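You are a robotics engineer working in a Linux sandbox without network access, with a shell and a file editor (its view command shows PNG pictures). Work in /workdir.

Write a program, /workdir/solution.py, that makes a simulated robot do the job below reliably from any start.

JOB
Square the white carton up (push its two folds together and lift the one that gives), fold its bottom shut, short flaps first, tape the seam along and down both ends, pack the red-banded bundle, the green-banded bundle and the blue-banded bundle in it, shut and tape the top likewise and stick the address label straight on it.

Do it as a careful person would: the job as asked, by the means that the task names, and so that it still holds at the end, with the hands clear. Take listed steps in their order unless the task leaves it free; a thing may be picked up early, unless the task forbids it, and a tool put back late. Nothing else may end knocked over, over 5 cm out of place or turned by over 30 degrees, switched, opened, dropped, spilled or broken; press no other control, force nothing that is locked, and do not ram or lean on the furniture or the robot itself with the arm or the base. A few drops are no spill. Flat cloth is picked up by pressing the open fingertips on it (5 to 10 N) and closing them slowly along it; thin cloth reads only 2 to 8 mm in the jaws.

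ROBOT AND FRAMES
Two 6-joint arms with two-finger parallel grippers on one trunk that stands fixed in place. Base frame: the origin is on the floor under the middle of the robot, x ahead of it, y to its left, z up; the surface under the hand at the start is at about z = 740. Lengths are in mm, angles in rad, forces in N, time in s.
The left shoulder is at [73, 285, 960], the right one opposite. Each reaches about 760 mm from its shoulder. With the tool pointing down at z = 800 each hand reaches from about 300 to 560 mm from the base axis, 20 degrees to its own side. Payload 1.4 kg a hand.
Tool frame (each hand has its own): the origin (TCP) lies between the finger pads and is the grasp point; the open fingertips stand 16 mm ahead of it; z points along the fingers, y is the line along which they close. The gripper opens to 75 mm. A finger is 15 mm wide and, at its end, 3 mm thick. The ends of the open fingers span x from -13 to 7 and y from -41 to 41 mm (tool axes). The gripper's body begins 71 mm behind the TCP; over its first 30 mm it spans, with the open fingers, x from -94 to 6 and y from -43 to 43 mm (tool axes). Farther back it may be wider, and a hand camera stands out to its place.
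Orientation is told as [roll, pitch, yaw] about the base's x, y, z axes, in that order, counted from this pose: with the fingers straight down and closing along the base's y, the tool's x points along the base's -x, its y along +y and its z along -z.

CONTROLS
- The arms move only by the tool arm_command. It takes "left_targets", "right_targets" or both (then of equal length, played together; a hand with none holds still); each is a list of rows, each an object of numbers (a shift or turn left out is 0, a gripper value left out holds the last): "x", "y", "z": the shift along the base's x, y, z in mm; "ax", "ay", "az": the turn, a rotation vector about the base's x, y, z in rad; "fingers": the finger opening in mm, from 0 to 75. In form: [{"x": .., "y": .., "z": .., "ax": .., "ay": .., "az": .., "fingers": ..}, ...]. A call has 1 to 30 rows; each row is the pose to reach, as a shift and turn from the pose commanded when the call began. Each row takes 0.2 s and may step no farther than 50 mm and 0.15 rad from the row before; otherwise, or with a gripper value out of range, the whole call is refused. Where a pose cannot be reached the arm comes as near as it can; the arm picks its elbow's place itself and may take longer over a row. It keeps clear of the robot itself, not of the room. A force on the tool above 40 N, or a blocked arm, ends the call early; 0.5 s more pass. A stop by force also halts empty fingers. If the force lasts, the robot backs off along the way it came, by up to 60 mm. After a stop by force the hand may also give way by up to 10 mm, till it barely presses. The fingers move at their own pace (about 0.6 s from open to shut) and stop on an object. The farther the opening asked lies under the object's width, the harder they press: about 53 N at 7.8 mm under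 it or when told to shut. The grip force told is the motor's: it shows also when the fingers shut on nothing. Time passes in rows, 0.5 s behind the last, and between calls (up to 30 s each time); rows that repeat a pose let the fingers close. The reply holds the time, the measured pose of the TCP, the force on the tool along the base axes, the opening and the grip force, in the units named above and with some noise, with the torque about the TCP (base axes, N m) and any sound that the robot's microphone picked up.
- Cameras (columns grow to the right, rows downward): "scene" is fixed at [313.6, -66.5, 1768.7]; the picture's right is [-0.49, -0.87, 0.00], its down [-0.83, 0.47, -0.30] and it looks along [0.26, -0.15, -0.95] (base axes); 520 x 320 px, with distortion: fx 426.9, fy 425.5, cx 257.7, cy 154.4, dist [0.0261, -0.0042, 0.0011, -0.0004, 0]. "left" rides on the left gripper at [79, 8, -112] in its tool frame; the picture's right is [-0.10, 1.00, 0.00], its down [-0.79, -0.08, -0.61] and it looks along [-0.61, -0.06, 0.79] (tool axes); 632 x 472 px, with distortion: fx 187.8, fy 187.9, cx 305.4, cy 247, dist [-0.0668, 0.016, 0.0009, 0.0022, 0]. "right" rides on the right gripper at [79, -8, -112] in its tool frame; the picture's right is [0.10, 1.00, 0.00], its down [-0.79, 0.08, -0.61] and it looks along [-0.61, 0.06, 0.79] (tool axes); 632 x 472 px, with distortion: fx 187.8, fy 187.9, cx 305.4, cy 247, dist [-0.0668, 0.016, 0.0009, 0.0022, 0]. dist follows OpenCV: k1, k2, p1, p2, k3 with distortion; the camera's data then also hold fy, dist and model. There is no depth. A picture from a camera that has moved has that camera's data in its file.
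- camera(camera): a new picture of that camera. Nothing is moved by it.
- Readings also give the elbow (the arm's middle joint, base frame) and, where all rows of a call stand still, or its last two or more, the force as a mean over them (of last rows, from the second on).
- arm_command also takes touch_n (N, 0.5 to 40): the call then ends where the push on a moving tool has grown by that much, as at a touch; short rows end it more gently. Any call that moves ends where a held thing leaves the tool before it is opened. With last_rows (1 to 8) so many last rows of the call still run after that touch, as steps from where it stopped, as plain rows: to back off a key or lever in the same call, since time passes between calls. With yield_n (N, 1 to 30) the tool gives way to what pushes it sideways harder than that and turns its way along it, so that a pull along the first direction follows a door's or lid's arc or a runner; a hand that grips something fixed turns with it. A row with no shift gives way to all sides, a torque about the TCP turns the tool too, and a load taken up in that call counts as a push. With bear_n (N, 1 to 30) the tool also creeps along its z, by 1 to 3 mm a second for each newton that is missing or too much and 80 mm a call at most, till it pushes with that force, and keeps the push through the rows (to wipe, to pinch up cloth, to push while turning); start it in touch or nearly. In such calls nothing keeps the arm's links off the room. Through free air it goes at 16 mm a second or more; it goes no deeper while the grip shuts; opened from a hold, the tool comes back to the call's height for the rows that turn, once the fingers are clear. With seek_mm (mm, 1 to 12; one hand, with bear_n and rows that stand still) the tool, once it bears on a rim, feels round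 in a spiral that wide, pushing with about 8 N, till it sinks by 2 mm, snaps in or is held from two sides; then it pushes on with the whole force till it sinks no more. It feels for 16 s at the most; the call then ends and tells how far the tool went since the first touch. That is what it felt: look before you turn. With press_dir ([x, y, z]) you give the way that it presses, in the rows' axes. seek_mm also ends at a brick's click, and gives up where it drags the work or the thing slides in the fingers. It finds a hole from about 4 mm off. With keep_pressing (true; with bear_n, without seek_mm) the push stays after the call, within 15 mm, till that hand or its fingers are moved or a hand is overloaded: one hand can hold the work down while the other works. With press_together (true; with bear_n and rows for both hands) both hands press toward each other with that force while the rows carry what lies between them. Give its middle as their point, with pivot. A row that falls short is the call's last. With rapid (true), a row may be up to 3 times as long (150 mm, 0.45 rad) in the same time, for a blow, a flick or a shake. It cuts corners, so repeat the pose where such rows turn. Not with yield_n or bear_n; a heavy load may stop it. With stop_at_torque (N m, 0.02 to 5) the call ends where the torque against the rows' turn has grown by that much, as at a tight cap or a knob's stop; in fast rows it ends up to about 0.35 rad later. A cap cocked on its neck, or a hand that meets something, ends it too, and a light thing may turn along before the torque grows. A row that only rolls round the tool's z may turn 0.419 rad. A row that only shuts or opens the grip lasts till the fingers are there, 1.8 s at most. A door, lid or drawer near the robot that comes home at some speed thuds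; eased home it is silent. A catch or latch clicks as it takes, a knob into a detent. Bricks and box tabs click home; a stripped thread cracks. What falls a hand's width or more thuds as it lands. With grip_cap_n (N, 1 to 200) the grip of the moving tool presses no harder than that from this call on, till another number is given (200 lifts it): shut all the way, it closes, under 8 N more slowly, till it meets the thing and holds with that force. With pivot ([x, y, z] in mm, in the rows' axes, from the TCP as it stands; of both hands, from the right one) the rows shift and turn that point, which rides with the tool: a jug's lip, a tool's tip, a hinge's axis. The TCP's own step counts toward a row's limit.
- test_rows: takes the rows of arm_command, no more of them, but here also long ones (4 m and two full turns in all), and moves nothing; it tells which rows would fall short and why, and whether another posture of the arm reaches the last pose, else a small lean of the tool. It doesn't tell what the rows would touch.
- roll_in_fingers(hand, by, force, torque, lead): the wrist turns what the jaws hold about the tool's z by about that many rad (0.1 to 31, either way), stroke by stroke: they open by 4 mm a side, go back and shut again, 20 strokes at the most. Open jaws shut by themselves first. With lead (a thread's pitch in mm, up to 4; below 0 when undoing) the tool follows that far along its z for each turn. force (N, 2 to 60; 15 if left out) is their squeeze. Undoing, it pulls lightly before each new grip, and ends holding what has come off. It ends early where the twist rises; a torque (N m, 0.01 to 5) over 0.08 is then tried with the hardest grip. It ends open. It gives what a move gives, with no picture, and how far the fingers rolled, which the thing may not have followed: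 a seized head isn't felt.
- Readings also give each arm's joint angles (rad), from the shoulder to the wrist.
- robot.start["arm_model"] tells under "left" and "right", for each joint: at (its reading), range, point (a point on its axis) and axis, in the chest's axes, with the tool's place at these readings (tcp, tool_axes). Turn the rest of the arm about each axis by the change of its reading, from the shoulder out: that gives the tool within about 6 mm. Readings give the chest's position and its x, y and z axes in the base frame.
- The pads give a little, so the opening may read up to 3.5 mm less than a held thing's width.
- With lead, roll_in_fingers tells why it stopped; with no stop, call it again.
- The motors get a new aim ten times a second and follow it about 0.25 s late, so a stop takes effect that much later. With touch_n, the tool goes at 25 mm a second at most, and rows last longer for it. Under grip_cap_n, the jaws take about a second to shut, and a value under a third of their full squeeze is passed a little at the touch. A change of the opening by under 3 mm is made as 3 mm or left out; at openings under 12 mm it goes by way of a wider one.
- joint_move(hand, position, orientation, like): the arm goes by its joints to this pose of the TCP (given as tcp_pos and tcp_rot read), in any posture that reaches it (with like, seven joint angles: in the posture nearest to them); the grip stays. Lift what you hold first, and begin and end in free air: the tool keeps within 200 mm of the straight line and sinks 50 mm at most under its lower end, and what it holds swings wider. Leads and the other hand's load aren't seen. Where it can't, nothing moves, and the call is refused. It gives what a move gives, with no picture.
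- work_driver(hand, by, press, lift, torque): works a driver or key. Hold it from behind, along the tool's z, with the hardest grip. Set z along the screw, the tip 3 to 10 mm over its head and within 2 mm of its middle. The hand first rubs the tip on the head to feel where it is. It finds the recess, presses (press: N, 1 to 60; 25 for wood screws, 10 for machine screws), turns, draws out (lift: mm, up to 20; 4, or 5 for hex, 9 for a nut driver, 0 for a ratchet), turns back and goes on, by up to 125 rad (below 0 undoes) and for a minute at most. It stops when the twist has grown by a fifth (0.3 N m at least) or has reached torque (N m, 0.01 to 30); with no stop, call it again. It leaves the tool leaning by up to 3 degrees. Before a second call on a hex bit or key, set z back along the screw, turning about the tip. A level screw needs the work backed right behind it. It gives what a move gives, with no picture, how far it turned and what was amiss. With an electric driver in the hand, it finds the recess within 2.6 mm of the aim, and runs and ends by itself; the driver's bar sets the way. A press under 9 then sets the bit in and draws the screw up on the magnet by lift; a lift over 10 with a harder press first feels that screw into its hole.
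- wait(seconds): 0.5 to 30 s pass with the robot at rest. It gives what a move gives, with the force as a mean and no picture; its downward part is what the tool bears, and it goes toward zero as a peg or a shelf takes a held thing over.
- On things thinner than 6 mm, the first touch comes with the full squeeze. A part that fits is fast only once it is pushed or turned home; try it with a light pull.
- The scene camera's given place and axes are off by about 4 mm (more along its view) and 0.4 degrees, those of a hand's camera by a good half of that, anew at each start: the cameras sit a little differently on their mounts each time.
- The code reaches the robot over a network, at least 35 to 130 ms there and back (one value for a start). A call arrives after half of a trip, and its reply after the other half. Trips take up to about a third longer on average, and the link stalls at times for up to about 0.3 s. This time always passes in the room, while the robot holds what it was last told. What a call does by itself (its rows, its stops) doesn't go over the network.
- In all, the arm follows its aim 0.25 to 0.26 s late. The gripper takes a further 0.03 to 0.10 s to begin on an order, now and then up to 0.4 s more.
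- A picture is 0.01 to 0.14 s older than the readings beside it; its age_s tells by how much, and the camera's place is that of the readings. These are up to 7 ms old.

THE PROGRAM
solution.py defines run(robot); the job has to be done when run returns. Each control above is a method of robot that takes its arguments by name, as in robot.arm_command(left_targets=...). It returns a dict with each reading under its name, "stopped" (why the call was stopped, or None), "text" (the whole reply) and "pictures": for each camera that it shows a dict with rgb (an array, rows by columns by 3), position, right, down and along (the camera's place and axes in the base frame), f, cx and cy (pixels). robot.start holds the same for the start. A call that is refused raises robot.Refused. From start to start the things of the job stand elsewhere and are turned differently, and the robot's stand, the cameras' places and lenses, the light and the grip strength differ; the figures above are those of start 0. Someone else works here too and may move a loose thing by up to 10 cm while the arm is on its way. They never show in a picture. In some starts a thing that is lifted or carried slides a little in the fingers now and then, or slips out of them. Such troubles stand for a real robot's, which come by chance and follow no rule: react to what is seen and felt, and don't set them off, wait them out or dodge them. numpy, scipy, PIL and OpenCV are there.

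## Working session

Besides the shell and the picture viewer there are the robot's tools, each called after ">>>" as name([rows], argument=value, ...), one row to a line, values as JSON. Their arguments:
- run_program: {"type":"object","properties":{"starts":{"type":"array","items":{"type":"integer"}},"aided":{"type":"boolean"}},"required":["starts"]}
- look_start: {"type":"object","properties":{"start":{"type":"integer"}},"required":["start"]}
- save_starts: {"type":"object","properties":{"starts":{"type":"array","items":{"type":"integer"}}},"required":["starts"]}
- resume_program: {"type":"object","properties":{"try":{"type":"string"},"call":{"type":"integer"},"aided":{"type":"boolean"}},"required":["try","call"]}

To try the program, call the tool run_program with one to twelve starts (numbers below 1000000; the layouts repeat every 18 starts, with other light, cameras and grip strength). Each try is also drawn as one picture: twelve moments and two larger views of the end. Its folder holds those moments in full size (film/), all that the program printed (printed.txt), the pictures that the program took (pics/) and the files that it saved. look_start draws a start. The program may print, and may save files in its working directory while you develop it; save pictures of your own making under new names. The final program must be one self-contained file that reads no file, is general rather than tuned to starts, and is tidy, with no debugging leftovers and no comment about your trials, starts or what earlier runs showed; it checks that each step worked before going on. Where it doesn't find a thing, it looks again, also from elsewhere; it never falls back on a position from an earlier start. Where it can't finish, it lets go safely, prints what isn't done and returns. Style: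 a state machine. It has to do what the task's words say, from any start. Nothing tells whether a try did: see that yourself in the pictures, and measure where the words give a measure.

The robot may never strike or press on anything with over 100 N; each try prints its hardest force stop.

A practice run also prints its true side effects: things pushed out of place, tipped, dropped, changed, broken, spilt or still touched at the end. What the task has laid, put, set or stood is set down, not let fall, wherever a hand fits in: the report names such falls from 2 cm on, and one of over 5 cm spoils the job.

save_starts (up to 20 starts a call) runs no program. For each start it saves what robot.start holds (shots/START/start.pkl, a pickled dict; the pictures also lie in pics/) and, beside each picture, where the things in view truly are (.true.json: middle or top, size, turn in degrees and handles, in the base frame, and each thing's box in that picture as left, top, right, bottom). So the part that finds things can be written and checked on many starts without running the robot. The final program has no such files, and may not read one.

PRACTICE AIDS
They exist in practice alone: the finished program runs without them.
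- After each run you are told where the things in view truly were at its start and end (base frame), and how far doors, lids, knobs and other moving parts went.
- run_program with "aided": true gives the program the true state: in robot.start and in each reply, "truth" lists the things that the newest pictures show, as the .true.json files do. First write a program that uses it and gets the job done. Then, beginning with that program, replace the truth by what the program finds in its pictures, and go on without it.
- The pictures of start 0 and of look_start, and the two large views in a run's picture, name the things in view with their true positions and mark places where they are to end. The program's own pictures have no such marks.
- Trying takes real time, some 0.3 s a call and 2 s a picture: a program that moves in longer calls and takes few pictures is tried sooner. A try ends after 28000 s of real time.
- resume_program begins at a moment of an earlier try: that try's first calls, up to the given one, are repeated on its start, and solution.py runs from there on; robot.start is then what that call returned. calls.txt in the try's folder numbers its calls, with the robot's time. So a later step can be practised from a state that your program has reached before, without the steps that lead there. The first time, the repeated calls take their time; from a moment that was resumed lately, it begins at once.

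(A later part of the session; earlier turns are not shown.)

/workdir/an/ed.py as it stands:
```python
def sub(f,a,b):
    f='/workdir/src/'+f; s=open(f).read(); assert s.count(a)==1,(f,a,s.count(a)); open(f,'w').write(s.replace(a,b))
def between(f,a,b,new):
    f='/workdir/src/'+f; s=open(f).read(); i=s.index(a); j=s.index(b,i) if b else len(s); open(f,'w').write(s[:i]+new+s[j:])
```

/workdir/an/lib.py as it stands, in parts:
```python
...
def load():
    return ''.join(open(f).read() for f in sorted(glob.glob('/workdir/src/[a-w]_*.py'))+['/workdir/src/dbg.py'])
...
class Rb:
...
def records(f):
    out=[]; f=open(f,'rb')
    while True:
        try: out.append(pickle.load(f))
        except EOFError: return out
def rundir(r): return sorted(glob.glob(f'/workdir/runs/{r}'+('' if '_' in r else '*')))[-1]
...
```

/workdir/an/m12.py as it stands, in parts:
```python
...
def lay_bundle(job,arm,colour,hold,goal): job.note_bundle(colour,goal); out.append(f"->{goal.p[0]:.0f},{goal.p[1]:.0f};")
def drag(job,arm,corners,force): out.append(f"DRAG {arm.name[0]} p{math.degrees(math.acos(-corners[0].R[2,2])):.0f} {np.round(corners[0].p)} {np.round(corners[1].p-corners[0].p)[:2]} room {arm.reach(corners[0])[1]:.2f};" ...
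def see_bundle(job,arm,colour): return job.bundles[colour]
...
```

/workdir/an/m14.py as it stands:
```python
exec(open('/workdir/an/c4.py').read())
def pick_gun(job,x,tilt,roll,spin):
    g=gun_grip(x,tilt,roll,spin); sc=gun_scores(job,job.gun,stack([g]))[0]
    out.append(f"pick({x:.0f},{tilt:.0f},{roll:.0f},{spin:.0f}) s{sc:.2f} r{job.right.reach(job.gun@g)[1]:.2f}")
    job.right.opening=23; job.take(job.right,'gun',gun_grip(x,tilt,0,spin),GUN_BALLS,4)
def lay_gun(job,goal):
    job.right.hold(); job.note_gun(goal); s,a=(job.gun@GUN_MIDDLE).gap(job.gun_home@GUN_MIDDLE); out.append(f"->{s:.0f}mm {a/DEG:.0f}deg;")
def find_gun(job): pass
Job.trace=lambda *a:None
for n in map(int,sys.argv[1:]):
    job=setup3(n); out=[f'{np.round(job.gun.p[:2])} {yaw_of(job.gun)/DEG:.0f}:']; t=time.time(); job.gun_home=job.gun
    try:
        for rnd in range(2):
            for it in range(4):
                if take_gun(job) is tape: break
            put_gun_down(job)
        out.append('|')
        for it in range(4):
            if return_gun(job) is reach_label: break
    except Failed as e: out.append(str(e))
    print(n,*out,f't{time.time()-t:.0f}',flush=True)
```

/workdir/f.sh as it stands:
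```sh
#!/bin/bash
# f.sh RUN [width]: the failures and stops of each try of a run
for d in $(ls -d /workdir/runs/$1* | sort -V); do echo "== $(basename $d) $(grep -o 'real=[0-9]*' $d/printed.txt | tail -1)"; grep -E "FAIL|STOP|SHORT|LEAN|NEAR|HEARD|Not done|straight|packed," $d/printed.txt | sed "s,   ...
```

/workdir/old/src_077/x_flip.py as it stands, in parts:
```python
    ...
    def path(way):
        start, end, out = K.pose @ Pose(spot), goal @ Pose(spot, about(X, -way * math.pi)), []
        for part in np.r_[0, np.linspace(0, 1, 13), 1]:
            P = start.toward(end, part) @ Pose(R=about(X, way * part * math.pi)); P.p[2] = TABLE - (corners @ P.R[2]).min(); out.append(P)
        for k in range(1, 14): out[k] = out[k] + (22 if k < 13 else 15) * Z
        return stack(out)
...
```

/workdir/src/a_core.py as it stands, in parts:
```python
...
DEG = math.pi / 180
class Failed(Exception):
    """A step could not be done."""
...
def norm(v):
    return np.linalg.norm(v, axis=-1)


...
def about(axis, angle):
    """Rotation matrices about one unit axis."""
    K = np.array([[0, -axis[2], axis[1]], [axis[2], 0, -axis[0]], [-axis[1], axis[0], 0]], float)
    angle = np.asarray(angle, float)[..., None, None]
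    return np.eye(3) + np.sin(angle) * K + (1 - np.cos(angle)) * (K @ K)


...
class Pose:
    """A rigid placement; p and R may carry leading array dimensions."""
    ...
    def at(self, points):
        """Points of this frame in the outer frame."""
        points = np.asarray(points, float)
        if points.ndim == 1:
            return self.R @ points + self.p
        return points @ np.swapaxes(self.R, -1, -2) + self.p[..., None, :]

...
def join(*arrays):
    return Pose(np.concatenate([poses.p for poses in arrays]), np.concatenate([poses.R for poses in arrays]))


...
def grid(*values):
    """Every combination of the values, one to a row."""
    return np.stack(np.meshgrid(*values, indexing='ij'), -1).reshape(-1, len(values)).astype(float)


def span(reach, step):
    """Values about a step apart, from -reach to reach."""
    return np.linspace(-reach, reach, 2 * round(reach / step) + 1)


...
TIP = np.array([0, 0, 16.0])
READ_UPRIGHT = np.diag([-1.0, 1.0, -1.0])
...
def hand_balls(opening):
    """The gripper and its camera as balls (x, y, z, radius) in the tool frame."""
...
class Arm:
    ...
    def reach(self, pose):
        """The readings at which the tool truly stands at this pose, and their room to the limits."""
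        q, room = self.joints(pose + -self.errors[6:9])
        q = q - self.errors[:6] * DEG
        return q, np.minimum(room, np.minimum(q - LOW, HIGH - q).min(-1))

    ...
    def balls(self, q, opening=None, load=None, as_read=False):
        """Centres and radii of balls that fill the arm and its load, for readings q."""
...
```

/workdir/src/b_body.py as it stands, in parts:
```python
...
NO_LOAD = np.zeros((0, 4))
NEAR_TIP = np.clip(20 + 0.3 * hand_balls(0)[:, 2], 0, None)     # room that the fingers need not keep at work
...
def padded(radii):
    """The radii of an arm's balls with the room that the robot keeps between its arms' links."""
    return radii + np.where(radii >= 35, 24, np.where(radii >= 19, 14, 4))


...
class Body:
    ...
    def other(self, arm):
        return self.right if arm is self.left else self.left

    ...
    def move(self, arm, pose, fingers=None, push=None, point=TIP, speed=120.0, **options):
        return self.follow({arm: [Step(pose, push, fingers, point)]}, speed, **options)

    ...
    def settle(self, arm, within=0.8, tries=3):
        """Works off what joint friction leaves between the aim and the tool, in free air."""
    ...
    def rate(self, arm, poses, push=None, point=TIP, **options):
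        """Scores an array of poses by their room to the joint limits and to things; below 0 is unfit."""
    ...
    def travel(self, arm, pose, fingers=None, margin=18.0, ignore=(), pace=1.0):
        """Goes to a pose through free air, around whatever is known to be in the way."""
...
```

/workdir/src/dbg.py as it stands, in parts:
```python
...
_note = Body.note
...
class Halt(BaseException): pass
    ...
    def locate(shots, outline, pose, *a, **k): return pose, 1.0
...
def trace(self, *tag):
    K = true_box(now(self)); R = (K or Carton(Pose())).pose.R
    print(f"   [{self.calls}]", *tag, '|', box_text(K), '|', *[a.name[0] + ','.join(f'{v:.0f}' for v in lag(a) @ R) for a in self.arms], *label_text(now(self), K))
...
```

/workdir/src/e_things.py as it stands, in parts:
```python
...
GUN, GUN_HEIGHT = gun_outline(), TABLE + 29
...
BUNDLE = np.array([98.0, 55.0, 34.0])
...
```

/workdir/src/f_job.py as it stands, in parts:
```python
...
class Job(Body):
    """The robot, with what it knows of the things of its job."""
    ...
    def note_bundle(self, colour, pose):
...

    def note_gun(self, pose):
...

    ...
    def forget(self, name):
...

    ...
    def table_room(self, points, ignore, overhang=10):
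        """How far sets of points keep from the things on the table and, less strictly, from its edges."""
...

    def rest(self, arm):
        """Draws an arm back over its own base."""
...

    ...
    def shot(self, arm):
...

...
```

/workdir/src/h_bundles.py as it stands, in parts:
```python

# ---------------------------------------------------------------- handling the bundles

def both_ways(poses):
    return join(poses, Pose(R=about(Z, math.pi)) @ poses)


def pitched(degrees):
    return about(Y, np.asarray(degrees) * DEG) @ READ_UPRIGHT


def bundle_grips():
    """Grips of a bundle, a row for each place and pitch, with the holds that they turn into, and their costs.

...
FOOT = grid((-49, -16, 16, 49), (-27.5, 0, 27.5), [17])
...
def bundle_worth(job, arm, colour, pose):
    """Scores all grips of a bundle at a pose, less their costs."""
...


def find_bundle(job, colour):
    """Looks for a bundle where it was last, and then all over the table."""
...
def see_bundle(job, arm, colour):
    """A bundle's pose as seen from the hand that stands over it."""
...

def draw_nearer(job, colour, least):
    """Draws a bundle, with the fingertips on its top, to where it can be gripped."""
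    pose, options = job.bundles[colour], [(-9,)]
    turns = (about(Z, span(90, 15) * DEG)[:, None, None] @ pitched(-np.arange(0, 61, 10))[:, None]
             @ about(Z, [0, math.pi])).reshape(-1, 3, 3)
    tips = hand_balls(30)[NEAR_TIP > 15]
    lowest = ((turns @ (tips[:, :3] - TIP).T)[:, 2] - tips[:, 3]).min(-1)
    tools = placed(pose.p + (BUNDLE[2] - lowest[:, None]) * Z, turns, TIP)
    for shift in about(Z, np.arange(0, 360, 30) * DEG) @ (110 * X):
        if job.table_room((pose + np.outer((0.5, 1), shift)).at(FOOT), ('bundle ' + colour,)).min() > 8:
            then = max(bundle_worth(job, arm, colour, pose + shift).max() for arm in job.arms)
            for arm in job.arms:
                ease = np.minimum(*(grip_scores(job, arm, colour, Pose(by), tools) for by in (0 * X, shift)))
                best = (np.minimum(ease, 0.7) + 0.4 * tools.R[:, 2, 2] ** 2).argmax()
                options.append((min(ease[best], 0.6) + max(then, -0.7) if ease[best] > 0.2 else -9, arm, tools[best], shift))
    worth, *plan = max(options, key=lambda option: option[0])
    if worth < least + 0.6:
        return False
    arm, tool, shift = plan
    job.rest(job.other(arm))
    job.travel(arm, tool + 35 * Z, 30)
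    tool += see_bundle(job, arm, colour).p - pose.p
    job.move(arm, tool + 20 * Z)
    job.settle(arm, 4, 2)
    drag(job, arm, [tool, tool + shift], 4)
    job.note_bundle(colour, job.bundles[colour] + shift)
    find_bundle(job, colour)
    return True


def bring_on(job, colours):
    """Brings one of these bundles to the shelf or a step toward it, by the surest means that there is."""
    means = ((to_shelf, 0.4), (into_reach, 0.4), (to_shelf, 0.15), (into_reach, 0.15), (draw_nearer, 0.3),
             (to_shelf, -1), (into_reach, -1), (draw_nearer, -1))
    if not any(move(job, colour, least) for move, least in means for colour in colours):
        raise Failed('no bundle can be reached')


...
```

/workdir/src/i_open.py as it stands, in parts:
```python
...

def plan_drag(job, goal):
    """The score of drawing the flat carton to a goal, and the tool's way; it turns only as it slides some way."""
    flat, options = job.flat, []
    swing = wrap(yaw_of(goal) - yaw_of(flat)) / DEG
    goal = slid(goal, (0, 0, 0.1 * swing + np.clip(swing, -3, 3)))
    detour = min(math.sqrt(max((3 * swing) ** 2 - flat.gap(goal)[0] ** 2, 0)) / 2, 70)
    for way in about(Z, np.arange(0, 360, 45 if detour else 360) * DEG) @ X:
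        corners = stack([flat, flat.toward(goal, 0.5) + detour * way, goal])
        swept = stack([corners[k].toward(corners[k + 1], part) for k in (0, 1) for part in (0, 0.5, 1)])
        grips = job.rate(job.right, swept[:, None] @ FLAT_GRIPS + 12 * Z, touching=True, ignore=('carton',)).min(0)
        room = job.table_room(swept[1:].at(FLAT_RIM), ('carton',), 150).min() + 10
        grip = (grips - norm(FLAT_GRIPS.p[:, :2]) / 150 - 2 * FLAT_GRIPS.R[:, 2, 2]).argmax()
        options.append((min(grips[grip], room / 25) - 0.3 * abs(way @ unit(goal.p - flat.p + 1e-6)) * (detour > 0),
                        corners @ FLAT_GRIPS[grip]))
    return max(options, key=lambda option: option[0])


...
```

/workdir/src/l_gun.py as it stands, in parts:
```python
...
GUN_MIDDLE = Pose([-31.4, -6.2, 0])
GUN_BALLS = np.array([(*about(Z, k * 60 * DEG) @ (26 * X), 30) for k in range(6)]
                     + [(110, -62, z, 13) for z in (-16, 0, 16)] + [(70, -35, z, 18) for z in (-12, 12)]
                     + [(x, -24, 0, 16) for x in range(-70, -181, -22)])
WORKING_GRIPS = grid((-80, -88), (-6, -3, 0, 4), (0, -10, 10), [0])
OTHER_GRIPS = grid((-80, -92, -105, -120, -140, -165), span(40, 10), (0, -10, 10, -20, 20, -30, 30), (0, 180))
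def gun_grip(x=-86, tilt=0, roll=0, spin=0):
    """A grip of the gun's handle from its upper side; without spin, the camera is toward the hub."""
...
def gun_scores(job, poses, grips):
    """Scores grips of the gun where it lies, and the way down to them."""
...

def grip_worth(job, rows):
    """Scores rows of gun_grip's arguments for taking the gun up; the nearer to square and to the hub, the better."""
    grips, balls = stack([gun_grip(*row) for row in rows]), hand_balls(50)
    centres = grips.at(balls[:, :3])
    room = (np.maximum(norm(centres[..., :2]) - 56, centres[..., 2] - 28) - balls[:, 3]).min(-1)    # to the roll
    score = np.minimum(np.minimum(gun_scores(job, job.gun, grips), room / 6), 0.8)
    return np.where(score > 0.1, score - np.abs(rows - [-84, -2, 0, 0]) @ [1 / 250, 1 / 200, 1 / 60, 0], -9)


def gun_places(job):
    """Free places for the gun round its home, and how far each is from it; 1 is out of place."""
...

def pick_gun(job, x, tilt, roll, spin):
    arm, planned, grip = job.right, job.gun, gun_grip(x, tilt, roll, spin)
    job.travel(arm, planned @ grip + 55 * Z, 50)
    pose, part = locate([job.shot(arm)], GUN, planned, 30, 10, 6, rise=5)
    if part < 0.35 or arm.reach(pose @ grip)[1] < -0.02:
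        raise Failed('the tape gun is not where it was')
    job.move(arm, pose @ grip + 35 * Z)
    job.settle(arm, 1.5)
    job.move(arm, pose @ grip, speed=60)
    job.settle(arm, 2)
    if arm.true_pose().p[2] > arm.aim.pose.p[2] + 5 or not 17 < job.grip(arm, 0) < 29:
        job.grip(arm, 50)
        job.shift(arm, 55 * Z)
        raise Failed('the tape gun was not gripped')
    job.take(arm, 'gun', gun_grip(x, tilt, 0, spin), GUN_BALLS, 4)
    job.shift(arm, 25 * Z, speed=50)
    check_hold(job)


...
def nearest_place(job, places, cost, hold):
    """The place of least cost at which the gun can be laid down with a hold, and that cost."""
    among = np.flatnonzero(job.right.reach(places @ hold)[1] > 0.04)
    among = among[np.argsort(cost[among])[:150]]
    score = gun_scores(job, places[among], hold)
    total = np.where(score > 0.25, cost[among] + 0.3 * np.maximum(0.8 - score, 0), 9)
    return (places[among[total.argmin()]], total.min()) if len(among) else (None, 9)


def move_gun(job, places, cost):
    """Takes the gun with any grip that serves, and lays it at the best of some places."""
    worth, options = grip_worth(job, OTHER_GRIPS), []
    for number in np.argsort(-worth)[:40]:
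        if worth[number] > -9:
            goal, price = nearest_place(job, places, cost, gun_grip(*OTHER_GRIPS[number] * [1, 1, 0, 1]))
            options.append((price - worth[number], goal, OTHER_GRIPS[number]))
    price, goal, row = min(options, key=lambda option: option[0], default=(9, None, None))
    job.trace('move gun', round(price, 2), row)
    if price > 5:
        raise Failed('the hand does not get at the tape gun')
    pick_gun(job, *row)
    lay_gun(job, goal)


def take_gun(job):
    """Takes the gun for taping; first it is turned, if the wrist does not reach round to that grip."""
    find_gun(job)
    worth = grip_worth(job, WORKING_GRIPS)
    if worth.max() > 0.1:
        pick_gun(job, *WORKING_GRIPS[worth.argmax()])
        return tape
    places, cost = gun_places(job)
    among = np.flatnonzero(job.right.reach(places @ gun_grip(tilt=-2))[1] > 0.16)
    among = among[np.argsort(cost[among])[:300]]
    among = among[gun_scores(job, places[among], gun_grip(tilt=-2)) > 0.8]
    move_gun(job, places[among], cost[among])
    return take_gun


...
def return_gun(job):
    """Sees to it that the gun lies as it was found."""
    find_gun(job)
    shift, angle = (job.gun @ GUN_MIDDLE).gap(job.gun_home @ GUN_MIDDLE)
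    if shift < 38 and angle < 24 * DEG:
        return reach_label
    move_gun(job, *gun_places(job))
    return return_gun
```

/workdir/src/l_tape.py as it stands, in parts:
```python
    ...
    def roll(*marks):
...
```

View /workdir/shots/5/pics/000_scene.png

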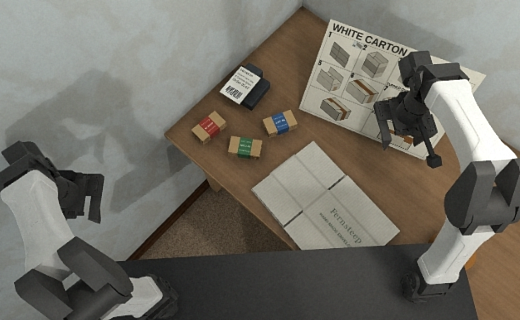

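```bash
cd /workdir && cat > /tmp/e.py <<'E'
import sys; sys.path.insert(0,'/workdir/an')
from ed import *
s=open('/workdir/src/i_open.py').read()
i=s.index('def drag(job'); j=s.index('def plan_drag')
dr=s[i:j]; open('/workdir/src/i_open.py','w').write(s[:i]+s[j:])
sub('h_bundles.py','''

# ---------------------------------------------------------------- handling the bundles

def both_ways(poses):
    return join(poses, Pose(R=about(Z, math.pi)) @ poses)


def pitched(degrees):
    return about(Y, np.asarray(degrees) * DEG) @ READ_UPRIGHT

''','''

# ---------------------------------------------------------------- sliding things on the table

DRAW_OPENING = 34


def pitched(degrees):
    return about(Y, np.asarray(degrees) * DEG) @ READ_UPRIGHT


'''+dr+'''def plan_draw(job, arm, name, spots, shift):
    """The score and the tool pose for drawing a thing by a shift, with the fingertips on one of some spots of its top."""
    turns = (about(Z, np.arange(0, 360, 15) * DEG)[:, None] @ pitched(span(60, 10))).reshape(-1, 3, 3)
    tips = hand_balls(DRAW_OPENING)[NEAR_TIP > 15]
    lowest = ((turns @ tips[:, :3].T)[:, 2] - tips[:, 3]).min(-1, keepdims=True)
    tools = join(*(Pose(spot * (X + Y) - turns @ TIP * (X + Y) + (spot[2] - lowest) * Z, turns) for spot in spots))
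    ease = np.min([job.rate(arm, tools + by, opening=DRAW_OPENING, touching=True, ignore=('arm', name))
                   for by in (35 * Z, 0 * Z, shift, shift + 45 * Z)], 0)
    best = (np.minimum(ease, 0.7) + 0.4 * tools.R[:, 2, 2] ** 2 * (ease > 0.2)).argmax()
    return min(ease[best], 0.6) if ease[best] > 0.2 else -9, tools[best]


def draw_along(job, arm, tool, shift, force, correction):
    """Draws a thing along; the correction gives how far it lies off its place, as seen from above it."""
    job.rest(job.other(arm))
    job.travel(arm, tool + 35 * Z, DRAW_OPENING)
    tool = tool + correction()
    job.move(arm, tool + 20 * Z)
    job.settle(arm, 4, 2)
    drag(job, arm, [tool, tool + shift], force)


# ---------------------------------------------------------------- handling the bundles

def both_ways(poses):
    return join(poses, Pose(R=about(Z, math.pi)) @ poses)

''')
between('h_bundles.py','def draw_nearer','def bring_on','''def draw_nearer(job, colour, least):
    """Draws a bundle to where it can be gripped."""
    pose, name, options = job.bundles[colour], 'bundle ' + colour, []
    for shift in about(Z, np.arange(0, 360, 30) * DEG) @ (110 * X):
        if job.table_room((pose + np.outer((0.5, 1), shift)).at(FOOT), (name,)).min() > 8:
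            then = max(-0.7, *(bundle_worth(job, arm, colour, pose + shift).max() for arm in job.arms))
            for arm in job.arms:
                ease, tool = plan_draw(job, arm, name, [pose.at(BUNDLE * Z)], shift)
                options.append((ease + then, arm, tool, shift))
    worth, arm, tool, shift = max(options, key=lambda option: option[0], default=(-9,) * 4)
    if worth < least + 0.6:
        return False
    draw_along(job, arm, tool, shift, 4, lambda: see_bundle(job, arm, colour).p - pose.p)
    job.note_bundle(colour, job.bundles[colour] + shift)
    find_bundle(job, colour)
    return True


''')
sub('l_gun.py','''def grip_worth(job, rows):''','''def grip_worth(job, pose, rows):''')
sub('l_gun.py','gun_scores(job, job.gun, grips), room / 6)','gun_scores(job, pose, grips), room / 6)')
sub('l_gun.py','grip_worth(job, OTHER_GRIPS), []','grip_worth(job, job.gun, OTHER_GRIPS), []')
sub('l_gun.py','grip_worth(job, WORKING_GRIPS)','grip_worth(job, job.gun, WORKING_GRIPS)')
sub('l_gun.py','''def pick_gun(job, x, tilt, roll, spin):
    arm, planned, grip = job.right, job.gun, gun_grip(x, tilt, roll, spin)
    job.travel(arm, planned @ grip + 55 * Z, 50)
    pose, part = locate([job.shot(arm)], GUN, planned, 30, 10, 6, rise=5)
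    if part < 0.35 or arm.reach(pose @ grip)[1] < -0.02:
        raise Failed('the tape gun is not where it was')
''','''def see_gun(job):
    """The gun's pose as seen from the hand that stands over it."""
    pose, part = locate([job.shot(job.right)], GUN, job.gun, 30, 10, 6, rise=5)
    if part < 0.35:
        raise Failed('the tape gun is not where it was')
    return pose


def pick_gun(job, x, tilt, roll, spin):
    arm, grip = job.right, gun_grip(x, tilt, roll, spin)
    job.travel(arm, job.gun @ grip + 55 * Z, 50)
    pose = see_gun(job)
    if arm.reach(pose @ grip)[1] < -0.02:
        raise Failed('the tape gun lies beyond this grip')
''')
sub('l_gun.py','''def move_gun(job, places, cost):
    """Takes the gun with any grip that serves, and lays it at the best of some places."""
''','''def draw_gun(job, shifts, worth):
    """Slides the gun by the best of some shifts, with the fingertips on its roll."""
    pose, options = job.gun, []
    for number in np.argsort(-np.asarray(worth))[:4]:
        ease, tool = plan_draw(job, job.right, 'gun', pose.at(grid(span(16, 16), span(16, 16), [27])), shifts[number])
        options.append((ease + worth[number], tool, shifts[number]))
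    score, tool, shift = max(options, key=lambda option: option[0], default=(-9,) * 3)
    job.trace('draw gun', round(score, 2), shift)
    if score < 0:
        raise Failed('the hand does not get at the tape gun')
    draw_along(job, job.right, tool, shift, 9, lambda: see_gun(job).p - pose.p)
    job.forget('gun')
    job.gun = pose + shift


def free_gun(job):
    """Draws the gun out from where no grip gets at its handle."""
    shifts = np.vstack([about(Z, np.arange(0, 360, 30) * DEG) @ (far * X) for far in (45, 75)])
    shifts = shifts[job.table_room((job.gun + shifts).at(GUN_BALLS[:11, :3]), ('gun',)) > 25]
    draw_gun(job, shifts, [max(grip_worth(job, job.gun + shift, WORKING_GRIPS).max(),
                               grip_worth(job, job.gun + shift, OTHER_GRIPS).max() - 0.3) - norm(shift) / 500
                           for shift in shifts])


def move_gun(job, places, cost):
    """Takes the gun with any grip that serves, and lays it at the best of some places."""
''')
sub('l_gun.py','''    if price > 5:
        raise Failed('the hand does not get at the tape gun')
    pick_gun(job, *row)
    lay_gun(job, goal)
''','''    if price > 5:
        free_gun(job)
    else:
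        pick_gun(job, *row)
        lay_gun(job, goal)
''')
sub('l_gun.py','''    if shift < 38 and angle < 24 * DEG:
        return reach_label
    move_gun(job, *gun_places(job))
    return return_gun''','''    if shift < 38 and angle < 24 * DEG or job.visits[return_gun] > 5:
        return reach_label
    if angle < 24 * DEG and job.visits[return_gun] > 1:
        home = (job.gun_home @ GUN_MIDDLE).p - (job.gun @ GUN_MIDDLE).p
        draw_gun(job, np.outer((1, 0.8, 0.6), home), (0.4, 0.3, 0.2))
    else:
        move_gun(job, *gun_places(job))
    return return_gun''')
s=open('/workdir/an/m14.py').read()
s=s.replace("def find_gun(job): pass","""def find_gun(job): job.note_gun(job.gun)
def see_gun(job): return job.gun
def drag(job,arm,corners,force): out.append(f"DRAG {arm.name[0]} p{math.degrees(math.acos(-corners[0].R[2,2])):.0f} {np.round(corners[0].p)} {np.round(corners[1].p-corners[0].p)[:2]} room {arm.reach(corners[0])[1]:.2f};")
Job.rest=Job.travel=Job.move=Job.settle=lambda *a,**k: None""").replace("if return_gun(job)","job.visits[return_gun]+=1\n            if return_gun(job)")
open('/workdir/an/m14.py','w').write(s)
E
python3 /tmp/e.py; python3 an/m12.py 9 12; python3 an/m14.py 5 7
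```

```text
9 rL s1.0 c0.00 p0 ->116,-10; bR s1.0 c0.05 p30 ->116,-105; DRAG l p50 [680.  30. 788.] [-110.    0.] room 0.13; gR s0.9 c0.17 p40 ->116,85; t2
12 gL s1.0 c0.05 p30 ->116,-10; bR s0.9 c0.02 p10 ->116,-105; DRAG r p50 [654. -38. 788.] [-110.    0.] room 0.27; rR s1.0 c0.14 p10 ->116,85; t3
5 [ 141. -456.] -22: DRAG r p0 [ 135. -471.  812.] [ -0. -75.] room 0.54; pick(-80,-6,0,0) s0.67 r0.23 there is no place for the tape gun t6
7 [ 254. -530.] -44: pick(-120,-10,10,180) s0.58 r0.74 ->68mm 60deg; pick(-80,-3,0,0) s1.00 r0.17 ->60mm 54deg; pick(-88,-3,0,0) s0.80 r0.14 ->51mm 48deg; | pick(-120,0,0,180) s0.97 r0.63 ->12mm 12deg; t2
```

```bash
cd /workdir && sed -i 's/among = among\[np.argsort(cost\[among\])\[:150\]\]/among = among[np.argsort(cost[among])[:900]]/' src/l_gun.py && python3 an/m14.py 5 7 6 0
```

```text
5 [ 141. -456.] -22: DRAG r p0 [ 135. -471.  812.] [ -0. -75.] room 0.54; pick(-80,-6,0,0) s0.67 r0.23 ->65mm 24deg; pick(-80,-3,10,0) s0.93 r0.40 ->65mm 24deg; | pick(-92,20,10,180) s0.96 r0.56 ->51mm 12deg; DRAG r p0 [ 175. -501.  812.] [-36.  36.] room 0.73; t14
7 [ 254. -530.] -44: pick(-120,-10,10,180) s0.58 r0.74 ->68mm 60deg; pick(-80,-3,0,0) s1.00 r0.17 ->60mm 54deg; pick(-88,-3,0,0) s0.80 r0.14 ->51mm 48deg; | pick(-120,0,0,180) s0.97 r0.63 ->12mm 12deg; t6
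6 [  59. -561.] -35: pick(-80,-6,0,0) s0.72 r0.31 ->0mm 0deg; pick(-80,-6,0,0) s0.72 r0.31 ->0mm 0deg; | t0
0 [ 252. -690.] -36: pick(-92,20,0,180) s1.00 r1.02 ->54mm 36deg; pick(-80,-3,0,0) s1.00 r0.16 ->49mm 30deg; pick(-80,-3,0,0) s0.83 r0.12 ->49mm 30deg; | pick(-92,20,0,180) s1.00 r0.90 ->0mm 0deg; t8
```

```bash
cd /workdir && ./f.sh 112 150 7; cat src/l_tape.py
```

```text
== 112_start0 real=2365
 96 the red-banded bundle is not where it was @shelve:1554 < <genexpr>:1554 < to_shelf:1528 < move_bundle:1515
STOP 320 stopped in row 1 (right hand): the force on the tool passed its limit at 40 N (the readings are from after the stop); the commanded pose is n
 320 a move was cut short: stopped in row 1 (right hand): the force on the tool passed its limit at 40 N (the readings are from after the stop); the c
HEARD 365 snap
SHORT 368 left row 13 (row 13: joint 4 at its end (1 is at the shoulder); short by 10.0 mm and 0.035 rad)
HEARD 371 thud
 414 the carton is not to be seen @check_tape:2312 < g:2929 < find_carton:1709
== 112_start1 real=3176
SHORT 171 right row 25 (row 25: the arm would meet the other arm; short by 9.0 mm and 0.105 rad)
SHORT 173 right row 9 (row 9: the arm would meet the other arm; short by 45.0 mm and 0.087 rad)
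SHORT 175 right row 12 (row 12: the arm would meet the other arm; short by 23.0 mm and 0.105 rad)
 176 the right arm is stopped on its way @stand_up:1845 < swivel:1815 < travel:645
HEARD 366 snap
HEARD 618 rip, snap, rip
HEARD 624 snap
== 112_start2 real=1881
STOP 92 stopped in row 1 (right hand): the force on the tool passed its limit at 40 N (the readings are from after the stop); the commanded pose is no
 92 a move was cut short: stopped in row 1 (right hand): the force on the tool passed its limit at 40 N (the readings are from after the stop); the co
STOP 118 stopped in row 1 (right hand): the force on the tool passed its limit at 40 N (the readings are from after the stop); the commanded pose is n
 118 a move was cut short: stopped in row 1 (right hand): the force on the tool passed its limit at 40 N (the readings are from after the stop); the c
 120 no free way for the right arm @shelve:1554 < <genexpr>:1554 < to_shelf:1528 < move_bundle:1515
Not done: squaring the carton up, shutting and taping its bottom, packing the red-banded bundle, packing the green-banded bundle, packing the blue-ban
== 112_start3 real=1462
Not done: squaring the carton up, shutting and taping its bottom, packing the red-banded bundle, packing the green-banded bundle, packing the blue-ban
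== 112_start4 real=1258
LEAN 145 left up to 10 N orearm l
LEAN 146 left up to 10 N orearm l
LEAN 147 left up to 9 N orearm l
LEAN 148 left up to 5 N orearm l
LEAN 149 left up to 4 N orearm l
STOP 151 stopped in row 3 (left hand): the arm was blocked; the commanded pose is now the measured one
LEAN 151 left up to 13 N orearm l
== 112_start7 real=1166
STOP 96 stopped in row 7 (left hand): the held thing left the tool; the commanded pose is now the measured one
 96 something has slipped from the left hand @shelve:1554 < <genexpr>:1554 < to_shelf:1528 < move_bundle:1516
STOP 127 stopped in row 4 (left hand): the held thing left the tool; the commanded pose is now the measured one
 127 something has slipped from the left hand @shelve:1554 < <genexpr>:1554 < to_shelf:1528 < move_bundle:1515
 143 the blue-banded bundle was not gripped @shelve:1554 < <genexpr>:1554 < to_shelf:1528 < move_bundle:1515
SHORT 213 left row 9 (row 9: the arm would meet the other arm; short by 33.0 mm and 0.14 rad)
SHORT 215 left row 7 (row 7: the arm would meet the other arm; short by 10.0 mm and 0.035 rad)
== 112_start8 real=0
== 112_start9 real=843
 108 the green-banded bundle was not gripped @shelve:1554 < <genexpr>:1554 < to_shelf:1528 < move_bundle:1515
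 111 no bundle can be reached @shelve:1556
 113 no bundle can be reached @shelve:1556
 115 no bundle can be reached @shelve:1556
Not done: squaring the carton up, shutting and taping its bottom, packing the red-banded bundle, packing the green-banded bundle, packing the blue-ban
== 112_start10 real=918
STOP 100 stopped in row 7 (right hand): the held thing left the tool; the commanded pose is now the measured one
HEARD 100 thud, thud
 100 something has slipped from the right hand @shelve:1554 < <genexpr>:1554 < to_shelf:1528 < move_bundle:1516
 117 the green-banded bundle is lost @shelve:1549 < find_bundle:1463
 134 the green-banded bundle is lost @shelve:1549 < find_bundle:1463
 151 the green-banded bundle is lost @shelve:1549 < find_bundle:1463
Not done: squaring the carton up, shutting and taping its bottom, packing the red-banded bundle, packing the green-banded bundle, packing the blue-ban
== 112_start11 real=3648
HEARD 453 snap
HEARD 718 rip, snap, rip
HEARD 724 snap
The carton is packed, taped and labelled.
== 112_start13 real=1319
LEAN 147 left up to 7 N orearm l
LEAN 148 left up to 8 N orearm l
LEAN 149 left up to 7 N orearm l
SHORT 165 left row 12 (row 12: the arm would meet the other arm; short by 8.0 mm and 0.035 rad)
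SHORT 167 left row 6 (row 6: the arm would meet the other arm; short by 16.0 mm and 0.07 rad)
SHORT 169 left row 6 (row 6: the arm would meet the other arm; short by 19.0 mm and 0.087 rad)
 170 the left arm is stopped on its way @stand_up:1845 < swivel:1815 < travel:645
== 112_start16 real=1303
SHORT 158 left row 11 (row 11: the arm would meet the other arm; short by 5.0 mm and 0.017 rad)
SHORT 160 left row 4 (row 4: the arm would meet the other arm; short by 25.0 mm and 0.087 rad)
SHORT 162 left row 7 (row 7: the arm would meet the other arm; short by 26.0 mm and 0.122 rad)
 163 the left arm is stopped on its way @stand_up:1845 < swivel:1815 < travel:645
SHORT 173 left row 12 (row 12: the arm would meet the other arm; short by 6.0 mm and 0.017 rad)
SHORT 175 left row 6 (row 6: the arm would meet the other arm; short by 11.0 mm and 0.035 rad)
SHORT 177 left row 8 (row 8: the arm would meet the other arm; short by 10.0 mm and 0.017 rad)


# ---------------------------------------------------------------- taping

ROLLER, ROLLER_RADIUS = np.array([108.0, -59, 0]), 12.5
TAPE_TRACK = [(140, -41, 85), (131, 22, 85), (25, 15, 82), (-104, 15, 18), (-133, 20, 10), (-126, -21, -10),
              (-126, -55, 0), (-126, -55, 45), (-160, -55, 40)]     # the roller's x and z, and the handle's rise


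def gun_pose(x, z, rise):
    """The gun in the lid's frame, its handle leading to the left."""
    return placed([x, 0, z], about(Y, rise * DEG) @ about(X, math.pi / 2), ROLLER)


def held_balls(grip, balls):
    return np.column_stack([grip.local(balls[:, :3]), balls[:, 3]])


def taping_scores(job, poses):
    """Scores an array of poses of the standing carton for the gun's getting round it."""
    grip = gun_grip(tilt=-3)
    track = stack([Carton(Pose()).lid @ gun_pose(*mark) @ grip for mark in TAPE_TRACK])
    score = job.rate(job.right, poses[:, None] @ track, opening=22, load=held_balls(grip, GUN_BALLS),
                     ignore=('arm', 'carton')).min(1)
    foot = poses.at(grid((-113, 0, 113), (-78, 0, 78), [0])) * [1, 1, 0] + (TABLE + 30) * Z
    crossing = (poses.p[:, 1] + 235) / 100      # farther to the right, the forearms meet as the left end is taped
    return np.min([score, job.table_room(foot, ('carton',), 45) / 25, crossing], 0)


def work_scores(job, poses):
    """Scores an array of poses of the standing carton for being packed, shut and taped there."""
    carton = Carton(Pose())
    tasks = [(job.left, [long_step(carton, side, angle, roll, 0).pose + 20 * Z * (angle == 0)
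                         for side in LONG for angle, roll in ((0, 12), (90, 0))], 75),
             (job.right, [bridge_step(carton, 85, 0).pose, bridge_step(carton, 0, 0).pose,
                          latch_step(carton, 4, 0).pose], 0)]
    if poses.p[0, 2] < ON_FLAPS - 30:
        tasks.append((job.right, [packing_path(colour)[k] @ PACK_GRIPS[colour][0] for colour in BANDS for k in (0, -1)], 60))
    scores = [job.rate(arm, poses[:, None] @ stack(keys), opening=opening, load=NO_LOAD, ignore=('arm', 'carton')).min(1)
              for arm, keys, opening in tasks]
    return np.min(scores + [taping_scores(job, poses)], 0)


def work_place(job, height):
    """The best pose for the standing carton, with room for its being set down a little off."""
    xs, ys, yaws = range(380, 521, 14), range(-224, -83, 12), range(-104, -71, 4)
    poses = slid(Pose(height * Z), grid(xs, ys, yaws))
    score = np.clip(work_scores(job, poses), -0.5, 1).reshape(len(xs), len(ys), -1)
    return poses[(uniform_filter(score, 3, mode='constant') + 0.3 * score).argmax()]


def swing(job):
    """Swings the shut carton about its left end, where the left hand holds it, if the gun would not get round it."""
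    arm, carton, angles = job.right, job.carton, span(24, 2)
    pivot = Pose(carton.pose.at(-95 * X))
    swings = pivot @ Pose(R=about(Z, angles * DEG)) @ pivot.inverse()
    scores = np.minimum(taping_scores(job, swings @ carton.pose), 0.9)
    best = (uniform_filter(scores, 3) - np.abs(angles) / 200).argmax()
    job.trace('swing', np.round(scores[::2], 1), angles[best])
    if scores[angles == 0] > min(0.5, scores[best] - 0.15):
        return take_gun
    wall = carton.wall('front' if angles[best] > 0 else 'back')
    out = wall.R[:, 2]
    poses = join(*(placed(wall.at([0, up, BOARD + 10]) + 90 * carton.pose.R[:, 0], TURNS, TIP) for up in (0, 28)))
    gaps = hand_room(carton, poses, 0)
    poses = (poses + -gaps[:, None] * out)[gaps > -6]
    ways = join(poses[None] + 20 * out, swings[[best], None] @ poses)
    score = job.rate(arm, ways, opening=0, touching=True, ignore=('carton',)).min(0) - 0.2 * poses.R[:, :, 2] @ out
    pose = poses[score.argmax()]
    job.trace(score.max(), pose.R[:, 2])
    job.travel(arm, pose + 20 * out, 0)
    job.move(arm, pose, speed=60)
    job.move(arm, swings[best] @ pose, push=-2 * out, speed=40)
    job.settle(arm, 4, 2)
    job.trace('swung')
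    job.move(arm, swings[best] @ pose + 30 * out)
    job.note_carton(carton.at(swings[best] @ carton.pose))
    find_carton(job)
    return swing


def steadying_step(job, carton, steps):
    """The left fingertips press stiffly on the lid, near the seam and clear of some steps of the right arm."""
    (left, right), turns = job.arms, TURNS[TURNS[:, 2, 2] < -0.4]
    push = -13 * Z - 3.5 * carton.pose.R[:, 0]
    poses = join(*(placed(carton.lid.at(spot), turns, TIP) for spot in grid((-15, -45, -75), span(50, 25), [BOARD])))
    poses = poses[left.reach(poses + 45 * Z)[1] > 0.03]
    poses = poses[job.rate(left, poses, opening=0, touching=True, ignore=('arm',)) > 0.4]
    q, others = left.reach(poses)[0], right.reach(stack([step.pose for step in steps]))[0]
    torque, sent = left.torques(q, push, TIP), [*others, *(job.command(right, step) for step in steps)]
    strain, aside = left.give(q, torque) / MOST_GIVE, np.abs(carton.lid.local(poses.at(TIP))[:, 1])
    ordered = q + torque / STIFFNESS / np.maximum(strain, 1)[:, None]
    room = np.minimum(job.clearance(left, q, 0, ignore=('carton',), other_q=others, touching=True),
                      apart(left.balls(ordered, 0), right.balls(sent, load=NO_LOAD)) + 4)
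    best = (np.minimum(room, 12) - np.maximum(10 * strain, 40 * strain - 30) - aside / 12).argmax()
    job.trace('steady', room.max(), room[best], strain[best], carton.lid.local(poses[best].at(TIP)), poses[best].R[:, 2] @ carton.pose.R)
    return Step(poses[best], push)


def tape(job):
    """Rolls the gun up the right end, along the seam and down the left end, and draws it off over its blade."""
    left, right = job.arms
    carton, felt = job.carton, np.zeros(3)
    along, wall, top = carton.pose.R[:, 0], HALF[0] + BOARD + ROLLER_RADIUS, BOARD + ROLLER_RADIUS

    def step(x, z, rise, sideways=0, down=0):
        """The roller's place and the handle's rise, with the pushes along the carton and down."""
        pose = carton.lid @ (gun_pose(x, z, rise) + felt) @ right.grasp
        return Step(pose, sideways * along - down * Z, point=right.grasp.local(ROLLER))

    def roll(*marks):
        job.follow({right: [step(*mark) for mark in marks]}, 45)
        job.trace(*np.round(marks[-1]))
        if norm(lag(right)) > 28:
            raise Failed('the carton gives way under the gun')
        return np.clip(lag(right) @ carton.pose.R, -12, 12)

    def postures(*marks):
        return right.reach(stack([step(*mark).pose for mark in marks]))[0]

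    if not holds_lid(job):
        raise Failed('the left hand has lost its hold on the flaps')
    job.travel(right, step(165, -30, 85).pose, pace=0.7)
    check_hold(job)
    roll((140, -41, 85))
    job.settle(right)
    job.move(left, left.aim.pose, push=2 * along - 12 * Z, point=PADDLE)
    felt[0] = roll((wall, -41, 85, -3), (wall, -41, 85, -7), (wall, -41, 85, -7))[0]
    roll((wall, -13, 85, -6.5, -1))
    job.move(left, left.aim.pose, push=-12 * Z, point=PADDLE)
    roll((127, -13, 85), (131, 22, 85, 0, -1), (104, 22, 82))
    felt[2] = roll((104, top, 82), (104, top, 82, 0, 3))[2]
    felt[2] += roll((104, top, 82, 0, 7))[2] / 2
    roll((65, top, 82, -1, 7), (25, top, 82, -1, 7))

    job.follow({left: [Step(left.aim.pose), Step(left.aim.pose + (70 * Z - 40 * along))]}, 80)
    job.make_way(left, postures((25, top, 82), (-20, top, 60), (-65, top, 38), *TAPE_TRACK[3:]))
    roll((-20, top, 60, -1, 7), (-65, top, 38, -1, 7), (-104, top, 18, -1, 7))
    roll((-106, 18, 18), (-133, 20, 10), (-133, -21, -10))
    job.settle(right)

    steady = steadying_step(job, carton, [step(-wall, -21, -10, 7.5), step(-wall, -55, 0, 7.5)])
    job.travel(left, steady.pose + 25 * Z, 0, margin=10)
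    job.settle(left, 1.5)
    job.follow({left: [Step(steady.pose), Step(steady.pose, -4 * Z), Step(steady.pose, -11 * Z)]}, 60)
    felt[0] += roll((-wall, -21, -10, 3))[0]
    job.follow({left: [steady]}, 60)
    roll((-wall, -21, -10, 7.5))
    roll((-wall, -55, 0, 7.5, 1))
    roll((-wall, -55, 0))
    job.follow({left: [Step(steady.pose), Step(steady.pose + 45 * Z)]}, 80)
    job.make_way(left, postures((-wall, -55, 0), (-wall, -55, 25), *TAPE_TRACK[-2:]))
    roll((-wall, -55, 52), (-160, -55, 45), (-190, -30, 35))
    return put_gun_down


def check_tape(job):
    """Sees that the lid stays shut by itself, and that the tape runs over it and down both ends."""
    job.rest(job.left)
    carton = find_carton(job, guesses=LID_GUESSES)
    if min(carton.angles[side, TOP] for side in LONG) < 80 * DEG:
        raise Failed('the tape does not keep the flaps shut')
    for arm, side in zip(job.arms[::-1], SHORT[::-1]):
        wall, across = carton.wall(side), span(42, 6)
        rows = [wall.at(grid(across, [up], [BOARD + 1])) for up in (15, 28)]
        rows += [carton.lid.at(grid([x * SIDES[side][0]], across, [BOARD + 1])) for x in (60, 90)]
        job.rest(job.other(arm))
        shot = job.look_from(arm, np.vstack(rows), (130, 230), 0.85, side=unit(wall.R[:, 2] + Z))
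        colours = shot.colour_at(warmth, np.array(rows))
        brown = colours > middle(colours[:, [0, 1, -2, -1]]) + 0.25
        job.trace(side, brown.sum(1), np.isnan(colours).sum(1))
        if ((brown | np.isnan(colours)).sum(1) < 4).any():
            raise Failed(f'the tape does not run down the {side} end')
    job.seams = 1 + carton.taped
    return return_gun if carton.taped else turn_over
```

```bash
cd /workdir && cat an/k4.py; for s in 1 7 13 16; do echo == $s; grep -nE "stand |-> stand_up|swivelled|SHORT" runs/112_start$s/printed.txt | cut -c1-170 | head -8; done; cat an/m6.py
```

```text
exec(open('/workdir/an/lib.py').read()); exec(load())
def state(r,call):
    job=Job(Rb(1)); rec=[x for x in records(rundir(r)+'/state.pkl') if x[0]<=call][-1]; thaw(job,pickle.loads(rec[2])); return job
if __name__=='__main__':
  job=state('112_start7',207); K=job.carton
  changes = grid(span(60, 30), span(60, 30), np.arange(-48, 100, 12))
  goals = slid(work_place(job, ON_FLAPS), changes)
  room = job.table_room(goals.at(grid((-113, 0, 113), (-78, 0, 78), [-120])), ('carton',), 35)
  worth = np.tile(np.minimum(room / 15, 1) - np.abs(changes) @ [0.001, 0.001, 0.002] - 1, 2)
  goals = join(*(goals @ Pose(R=about(axis, math.pi)) for axis in (X, Y)))
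  for yaw in map(int,sys.argv[1:]):
    for y in (-50,-130,-210,-290):
        out=[]
        for x in (330,370,410,450,490):
            k=Carton(flat_pose(x,y,yaw*DEG)@Pose([0,0,77],about(X,-math.pi/2)),4*DEG); job.note_carton(k)
            s,arm,*_=plan_carry(job,k,BOTTOM,goals,worth); out.append('  -  ' if s<-1 else f'{s:.2f}{arm.name[0]}')
        print(yaw,y,*out)
== 1
53:[160] -> stand_up t=331 real=985
58:   [169] stand -9.0 1.04 | [ 449. -110.  819.] yaw -92 [-0. -1.  0.] th 85 L0 R-0 F0 B0 | l-0,4,1 r-0,0,1
59:SHORT 171 right row 25 (row 25: the arm would meet the other arm; short by 9.0 mm and 0.105 rad)
60:SHORT 173 right row 9 (row 9: the arm would meet the other arm; short by 45.0 mm and 0.087 rad)
61:SHORT 175 right row 12 (row 12: the arm would meet the other arm; short by 23.0 mm and 0.105 rad)
64:[180] -> stand_up t=409 real=1082
68:   [185] stand 0.55 1.04 | [ 449. -110.  818.] yaw -92 [-0. -1.  0.] th 85 L0 R-0 F0 B0 | l-2,-1,-1 r-3,1,-1
69:   [188] swivelled | [ 424. -105.  818.] yaw -113 [ 0. -1.  0.] th 82 L0 R-0 F0 B0 | l-1,5,2 r-1,6,-1
== 7
70:[206] -> stand_up t=389 real=1078
74:   [212] stand -9.0 1.04 | [373. -60. 818.] yaw -95 [ 0. -1.  0.] th 83 L0 R-0 F0 B0 | l1,5,0 r-1,3,-1
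75:SHORT 213 left  row 9 (row 9: the arm would meet the other arm; short by 33.0 mm and 0.14 rad)
76:SHORT 215 left  row 7 (row 7: the arm would meet the other arm; short by 10.0 mm and 0.035 rad)
77:SHORT 217 left  row 6 (row 6: the arm would meet the other arm; short by 29.0 mm and 0.122 rad)
78:SHORT 218 left  row 1 (row 1: the arm would meet the other arm; short by 31.0 mm and 0.105 rad)
81:[222] -> stand_up t=450 real=1166
85:   [226] stand -9.0 1.04 | [373. -60. 818.] yaw -95 [ 0. -1.  0.] th 83 L0 R-0 F0 B0 | l30,1,-29 r-0,0,0
== 13
55:[152] -> stand_up t=309 real=983
61:   [164] stand -9.0 1.04 | [ 346. -153.  819.] yaw -104 [-0. -1.  0.] th 85 L0 R-0 F0 B0 | l1,1,2 r0,0,-0
62:SHORT 165 left  row 12 (row 12: the arm would meet the other arm; short by 8.0 mm and 0.035 rad)
63:SHORT 167 left  row 6 (row 6: the arm would meet the other arm; short by 16.0 mm and 0.07 rad)
64:SHORT 169 left  row 6 (row 6: the arm would meet the other arm; short by 19.0 mm and 0.087 rad)
68:[176] -> stand_up t=409 real=1121
72:   [180] stand -9.0 1.04 | [ 346. -153.  819.] yaw -104 [-0. -1.  0.] th 85 L0 R-0 F0 B0 | l106,5,74 r10,3,1
73:SHORT 181 left  row 15 (row 15: the arm would meet the other arm; short by 5.0 mm and 0.017 rad)
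== 16
52:[151] -> stand_up t=319 real=979
56:   [157] stand -9.0 0.99 | [ 342. -152.  819.] yaw -99 [-0. -1.  0.] th 85 L0 R0 F0 B0 | l-2,4,2 r1,0,-0
57:SHORT 158 left  row 11 (row 11: the arm would meet the other arm; short by 5.0 mm and 0.017 rad)
58:SHORT 160 left  row 4 (row 4: the arm would meet the other arm; short by 25.0 mm and 0.087 rad)
59:SHORT 162 left  row 7 (row 7: the arm would meet the other arm; short by 26.0 mm and 0.122 rad)
62:[167] -> stand_up t=373 real=1051
66:   [172] stand -9.0 0.99 | [ 342. -152.  819.] yaw -99 [-0. -1.  0.] th 85 L0 R0 F0 B0 | l0,2,-1 r-0,1,-1
67:SHORT 173 left  row 12 (row 12: the arm would meet the other arm; short by 6.0 mm and 0.017 rad)
exec(open('/workdir/an/c4.py').read())
for n in map(int,sys.argv[1:]):
    job=setup3(n); job.note_flat(true_flat()); t=time.time(); out=[]
    job.trace=lambda *a: out.append(f'{np.round(a[1][:2])} {a[2]} now {a[3]} best {a[4]}')
    try: plan=choose_drag(job)
    except Failed as e: print(n,*out,e); continue
    if plan:
        G=plan[0]; print(n,*out,'->',np.round(G.p[:2]),round(yaw_of(G)/DEG),'via',np.round(plan[1].p[:,:2]).tolist(), 'sq %.2f op %.2f'%(squeeze_scores(job,stack([G])).max(),opening_scores(job,stack([G]))[0]),'t%.0f'%(time.time()-t),flush=True)
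    else: print(n,*out)
```

```bash
cd /workdir && cat > an/m15.py <<'E'
exec(open('/workdir/an/lib.py').read()); exec(load())
for r,calls in (('112_start1',(171,173,175)),('112_start7',(213,215,217,218)),('112_start13',(165,167,169,181)),('112_start16',(158,160,162,173,175,177))):
    L=records(rundir(r)+'/log.pkl'); job=Job(Rb(1))
    for c in calls:
        for k in range(c+1): _note(job,L[k])
        l,rr=job.arms; (c1,r1),(c2,r2)=l.balls(l.q,l.opening,NO_LOAD,True),rr.balls(rr.q,rr.opening,NO_LOAD,True)
        g=norm(c1[:,None]-c2[None])-padded(r1)[:,None]-padded(r2)[None]; i,j=np.unravel_index(g.argmin(),g.shape)
        print(r,c,'apart %.0f'%g.min(),i,r1[i],j,r2[j],np.round(l.q,1),np.round(rr.q,1))
E
python3 an/m15.py
```

```text
112_start1 171 apart -31 10 34.0 3 48.0 [ 1.   0.7  1.   1.4  1.6 -0.5] [ 0.3  0.9  0.7  1.2  1.6 -1.1]
112_start1 173 apart -6 10 34.0 3 48.0 [ 1.   0.7  1.   1.4  1.6 -0.5] [ 0.2  1.   0.7  1.1  1.6 -1.3]
112_start1 175 apart -26 10 34.0 3 48.0 [ 1.   0.7  1.   1.4  1.6 -0.5] [ 0.2  0.9  0.5  1.2  2.  -1.1]
112_start7 213 apart -20 50 19.0 45 10.0 [ 0.7  0.2  1.5  1.3  1.6 -0.3] [ 1.2  0.1  1.5  1.2  2.  -1.5]
112_start7 215 apart -31 4 44.0 10 34.0 [ 0.7  0.4  1.4  1.4  1.4 -0.5] [ 1.2  0.1  1.5  1.2  2.  -1.5]
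112_start7 217 apart -27 4 44.0 10 34.0 [ 0.8  0.3  1.3  1.1  1.3 -0.6] [ 1.2  0.1  1.5  1.3  2.  -1.5]
112_start7 218 apart -27 4 44.0 10 34.0 [ 0.8  0.3  1.3  1.1  1.3 -0.6] [ 1.2  0.1  1.5  1.3  2.  -1.5]
112_start13 165 apart -25 6 40.0 60 24.0 [ 1.   0.4  1.2  1.3  1.7 -0.5] [ 1.5 -0.1  2.1  1.   2.5 -1.4]
112_start13 167 apart -24 56 35.0 60 24.0 [ 1.   0.5  1.   1.3  1.4 -0.6] [ 1.5 -0.1  2.1  1.1  2.4 -1.4]
112_start13 169 apart -38 8 42.0 60 24.0 [ 1.   0.5  1.2  1.2  1.1 -0.4] [ 1.5 -0.1  2.1  1.   2.3 -1.4]
112_start13 181 apart -44 6 40.0 60 24.0 [ 1.2  0.7  1.1  0.9  1.5 -0.7] [ 1.5 -0.1  2.3  1.2  2.3 -1. ]
112_start16 158 apart -31 10 34.0 10 34.0 [ 1.2  0.2  1.4  1.4  1.6 -0.3] [ 0.7 -0.5  2.   1.1  1.7 -1.8]
112_start16 160 apart -19 10 34.0 10 34.0 [ 1.1  0.3  1.2  1.4  1.6 -0.3] [ 0.7 -0.5  2.   1.1  1.7 -1.8]
112_start16 162 apart -13 8 42.0 10 34.0 [ 1.   0.5  1.3  1.3  1.4 -0.4] [ 0.7 -0.5  2.   1.1  1.7 -1.8]
112_start16 173 apart -29 56 35.0 46 14.0 [ 1.1  0.5  1.2  1.4  1.6 -0.4] [ 1.5 -0.5  2.1  1.3  2.4 -0.4]
112_start16 175 apart -31 8 42.0 47 14.0 [ 1.1  0.7  1.2  1.1  1.5 -0.3] [ 1.5 -0.5  2.1  1.3  2.4 -0.4]
112_start16 177 apart -37 8 42.0 43 10.0 [ 1.1  0.7  1.2  1.4  1.6 -0.6] [ 1.5 -0.5  2.1  1.3  2.4 -0.4]
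```

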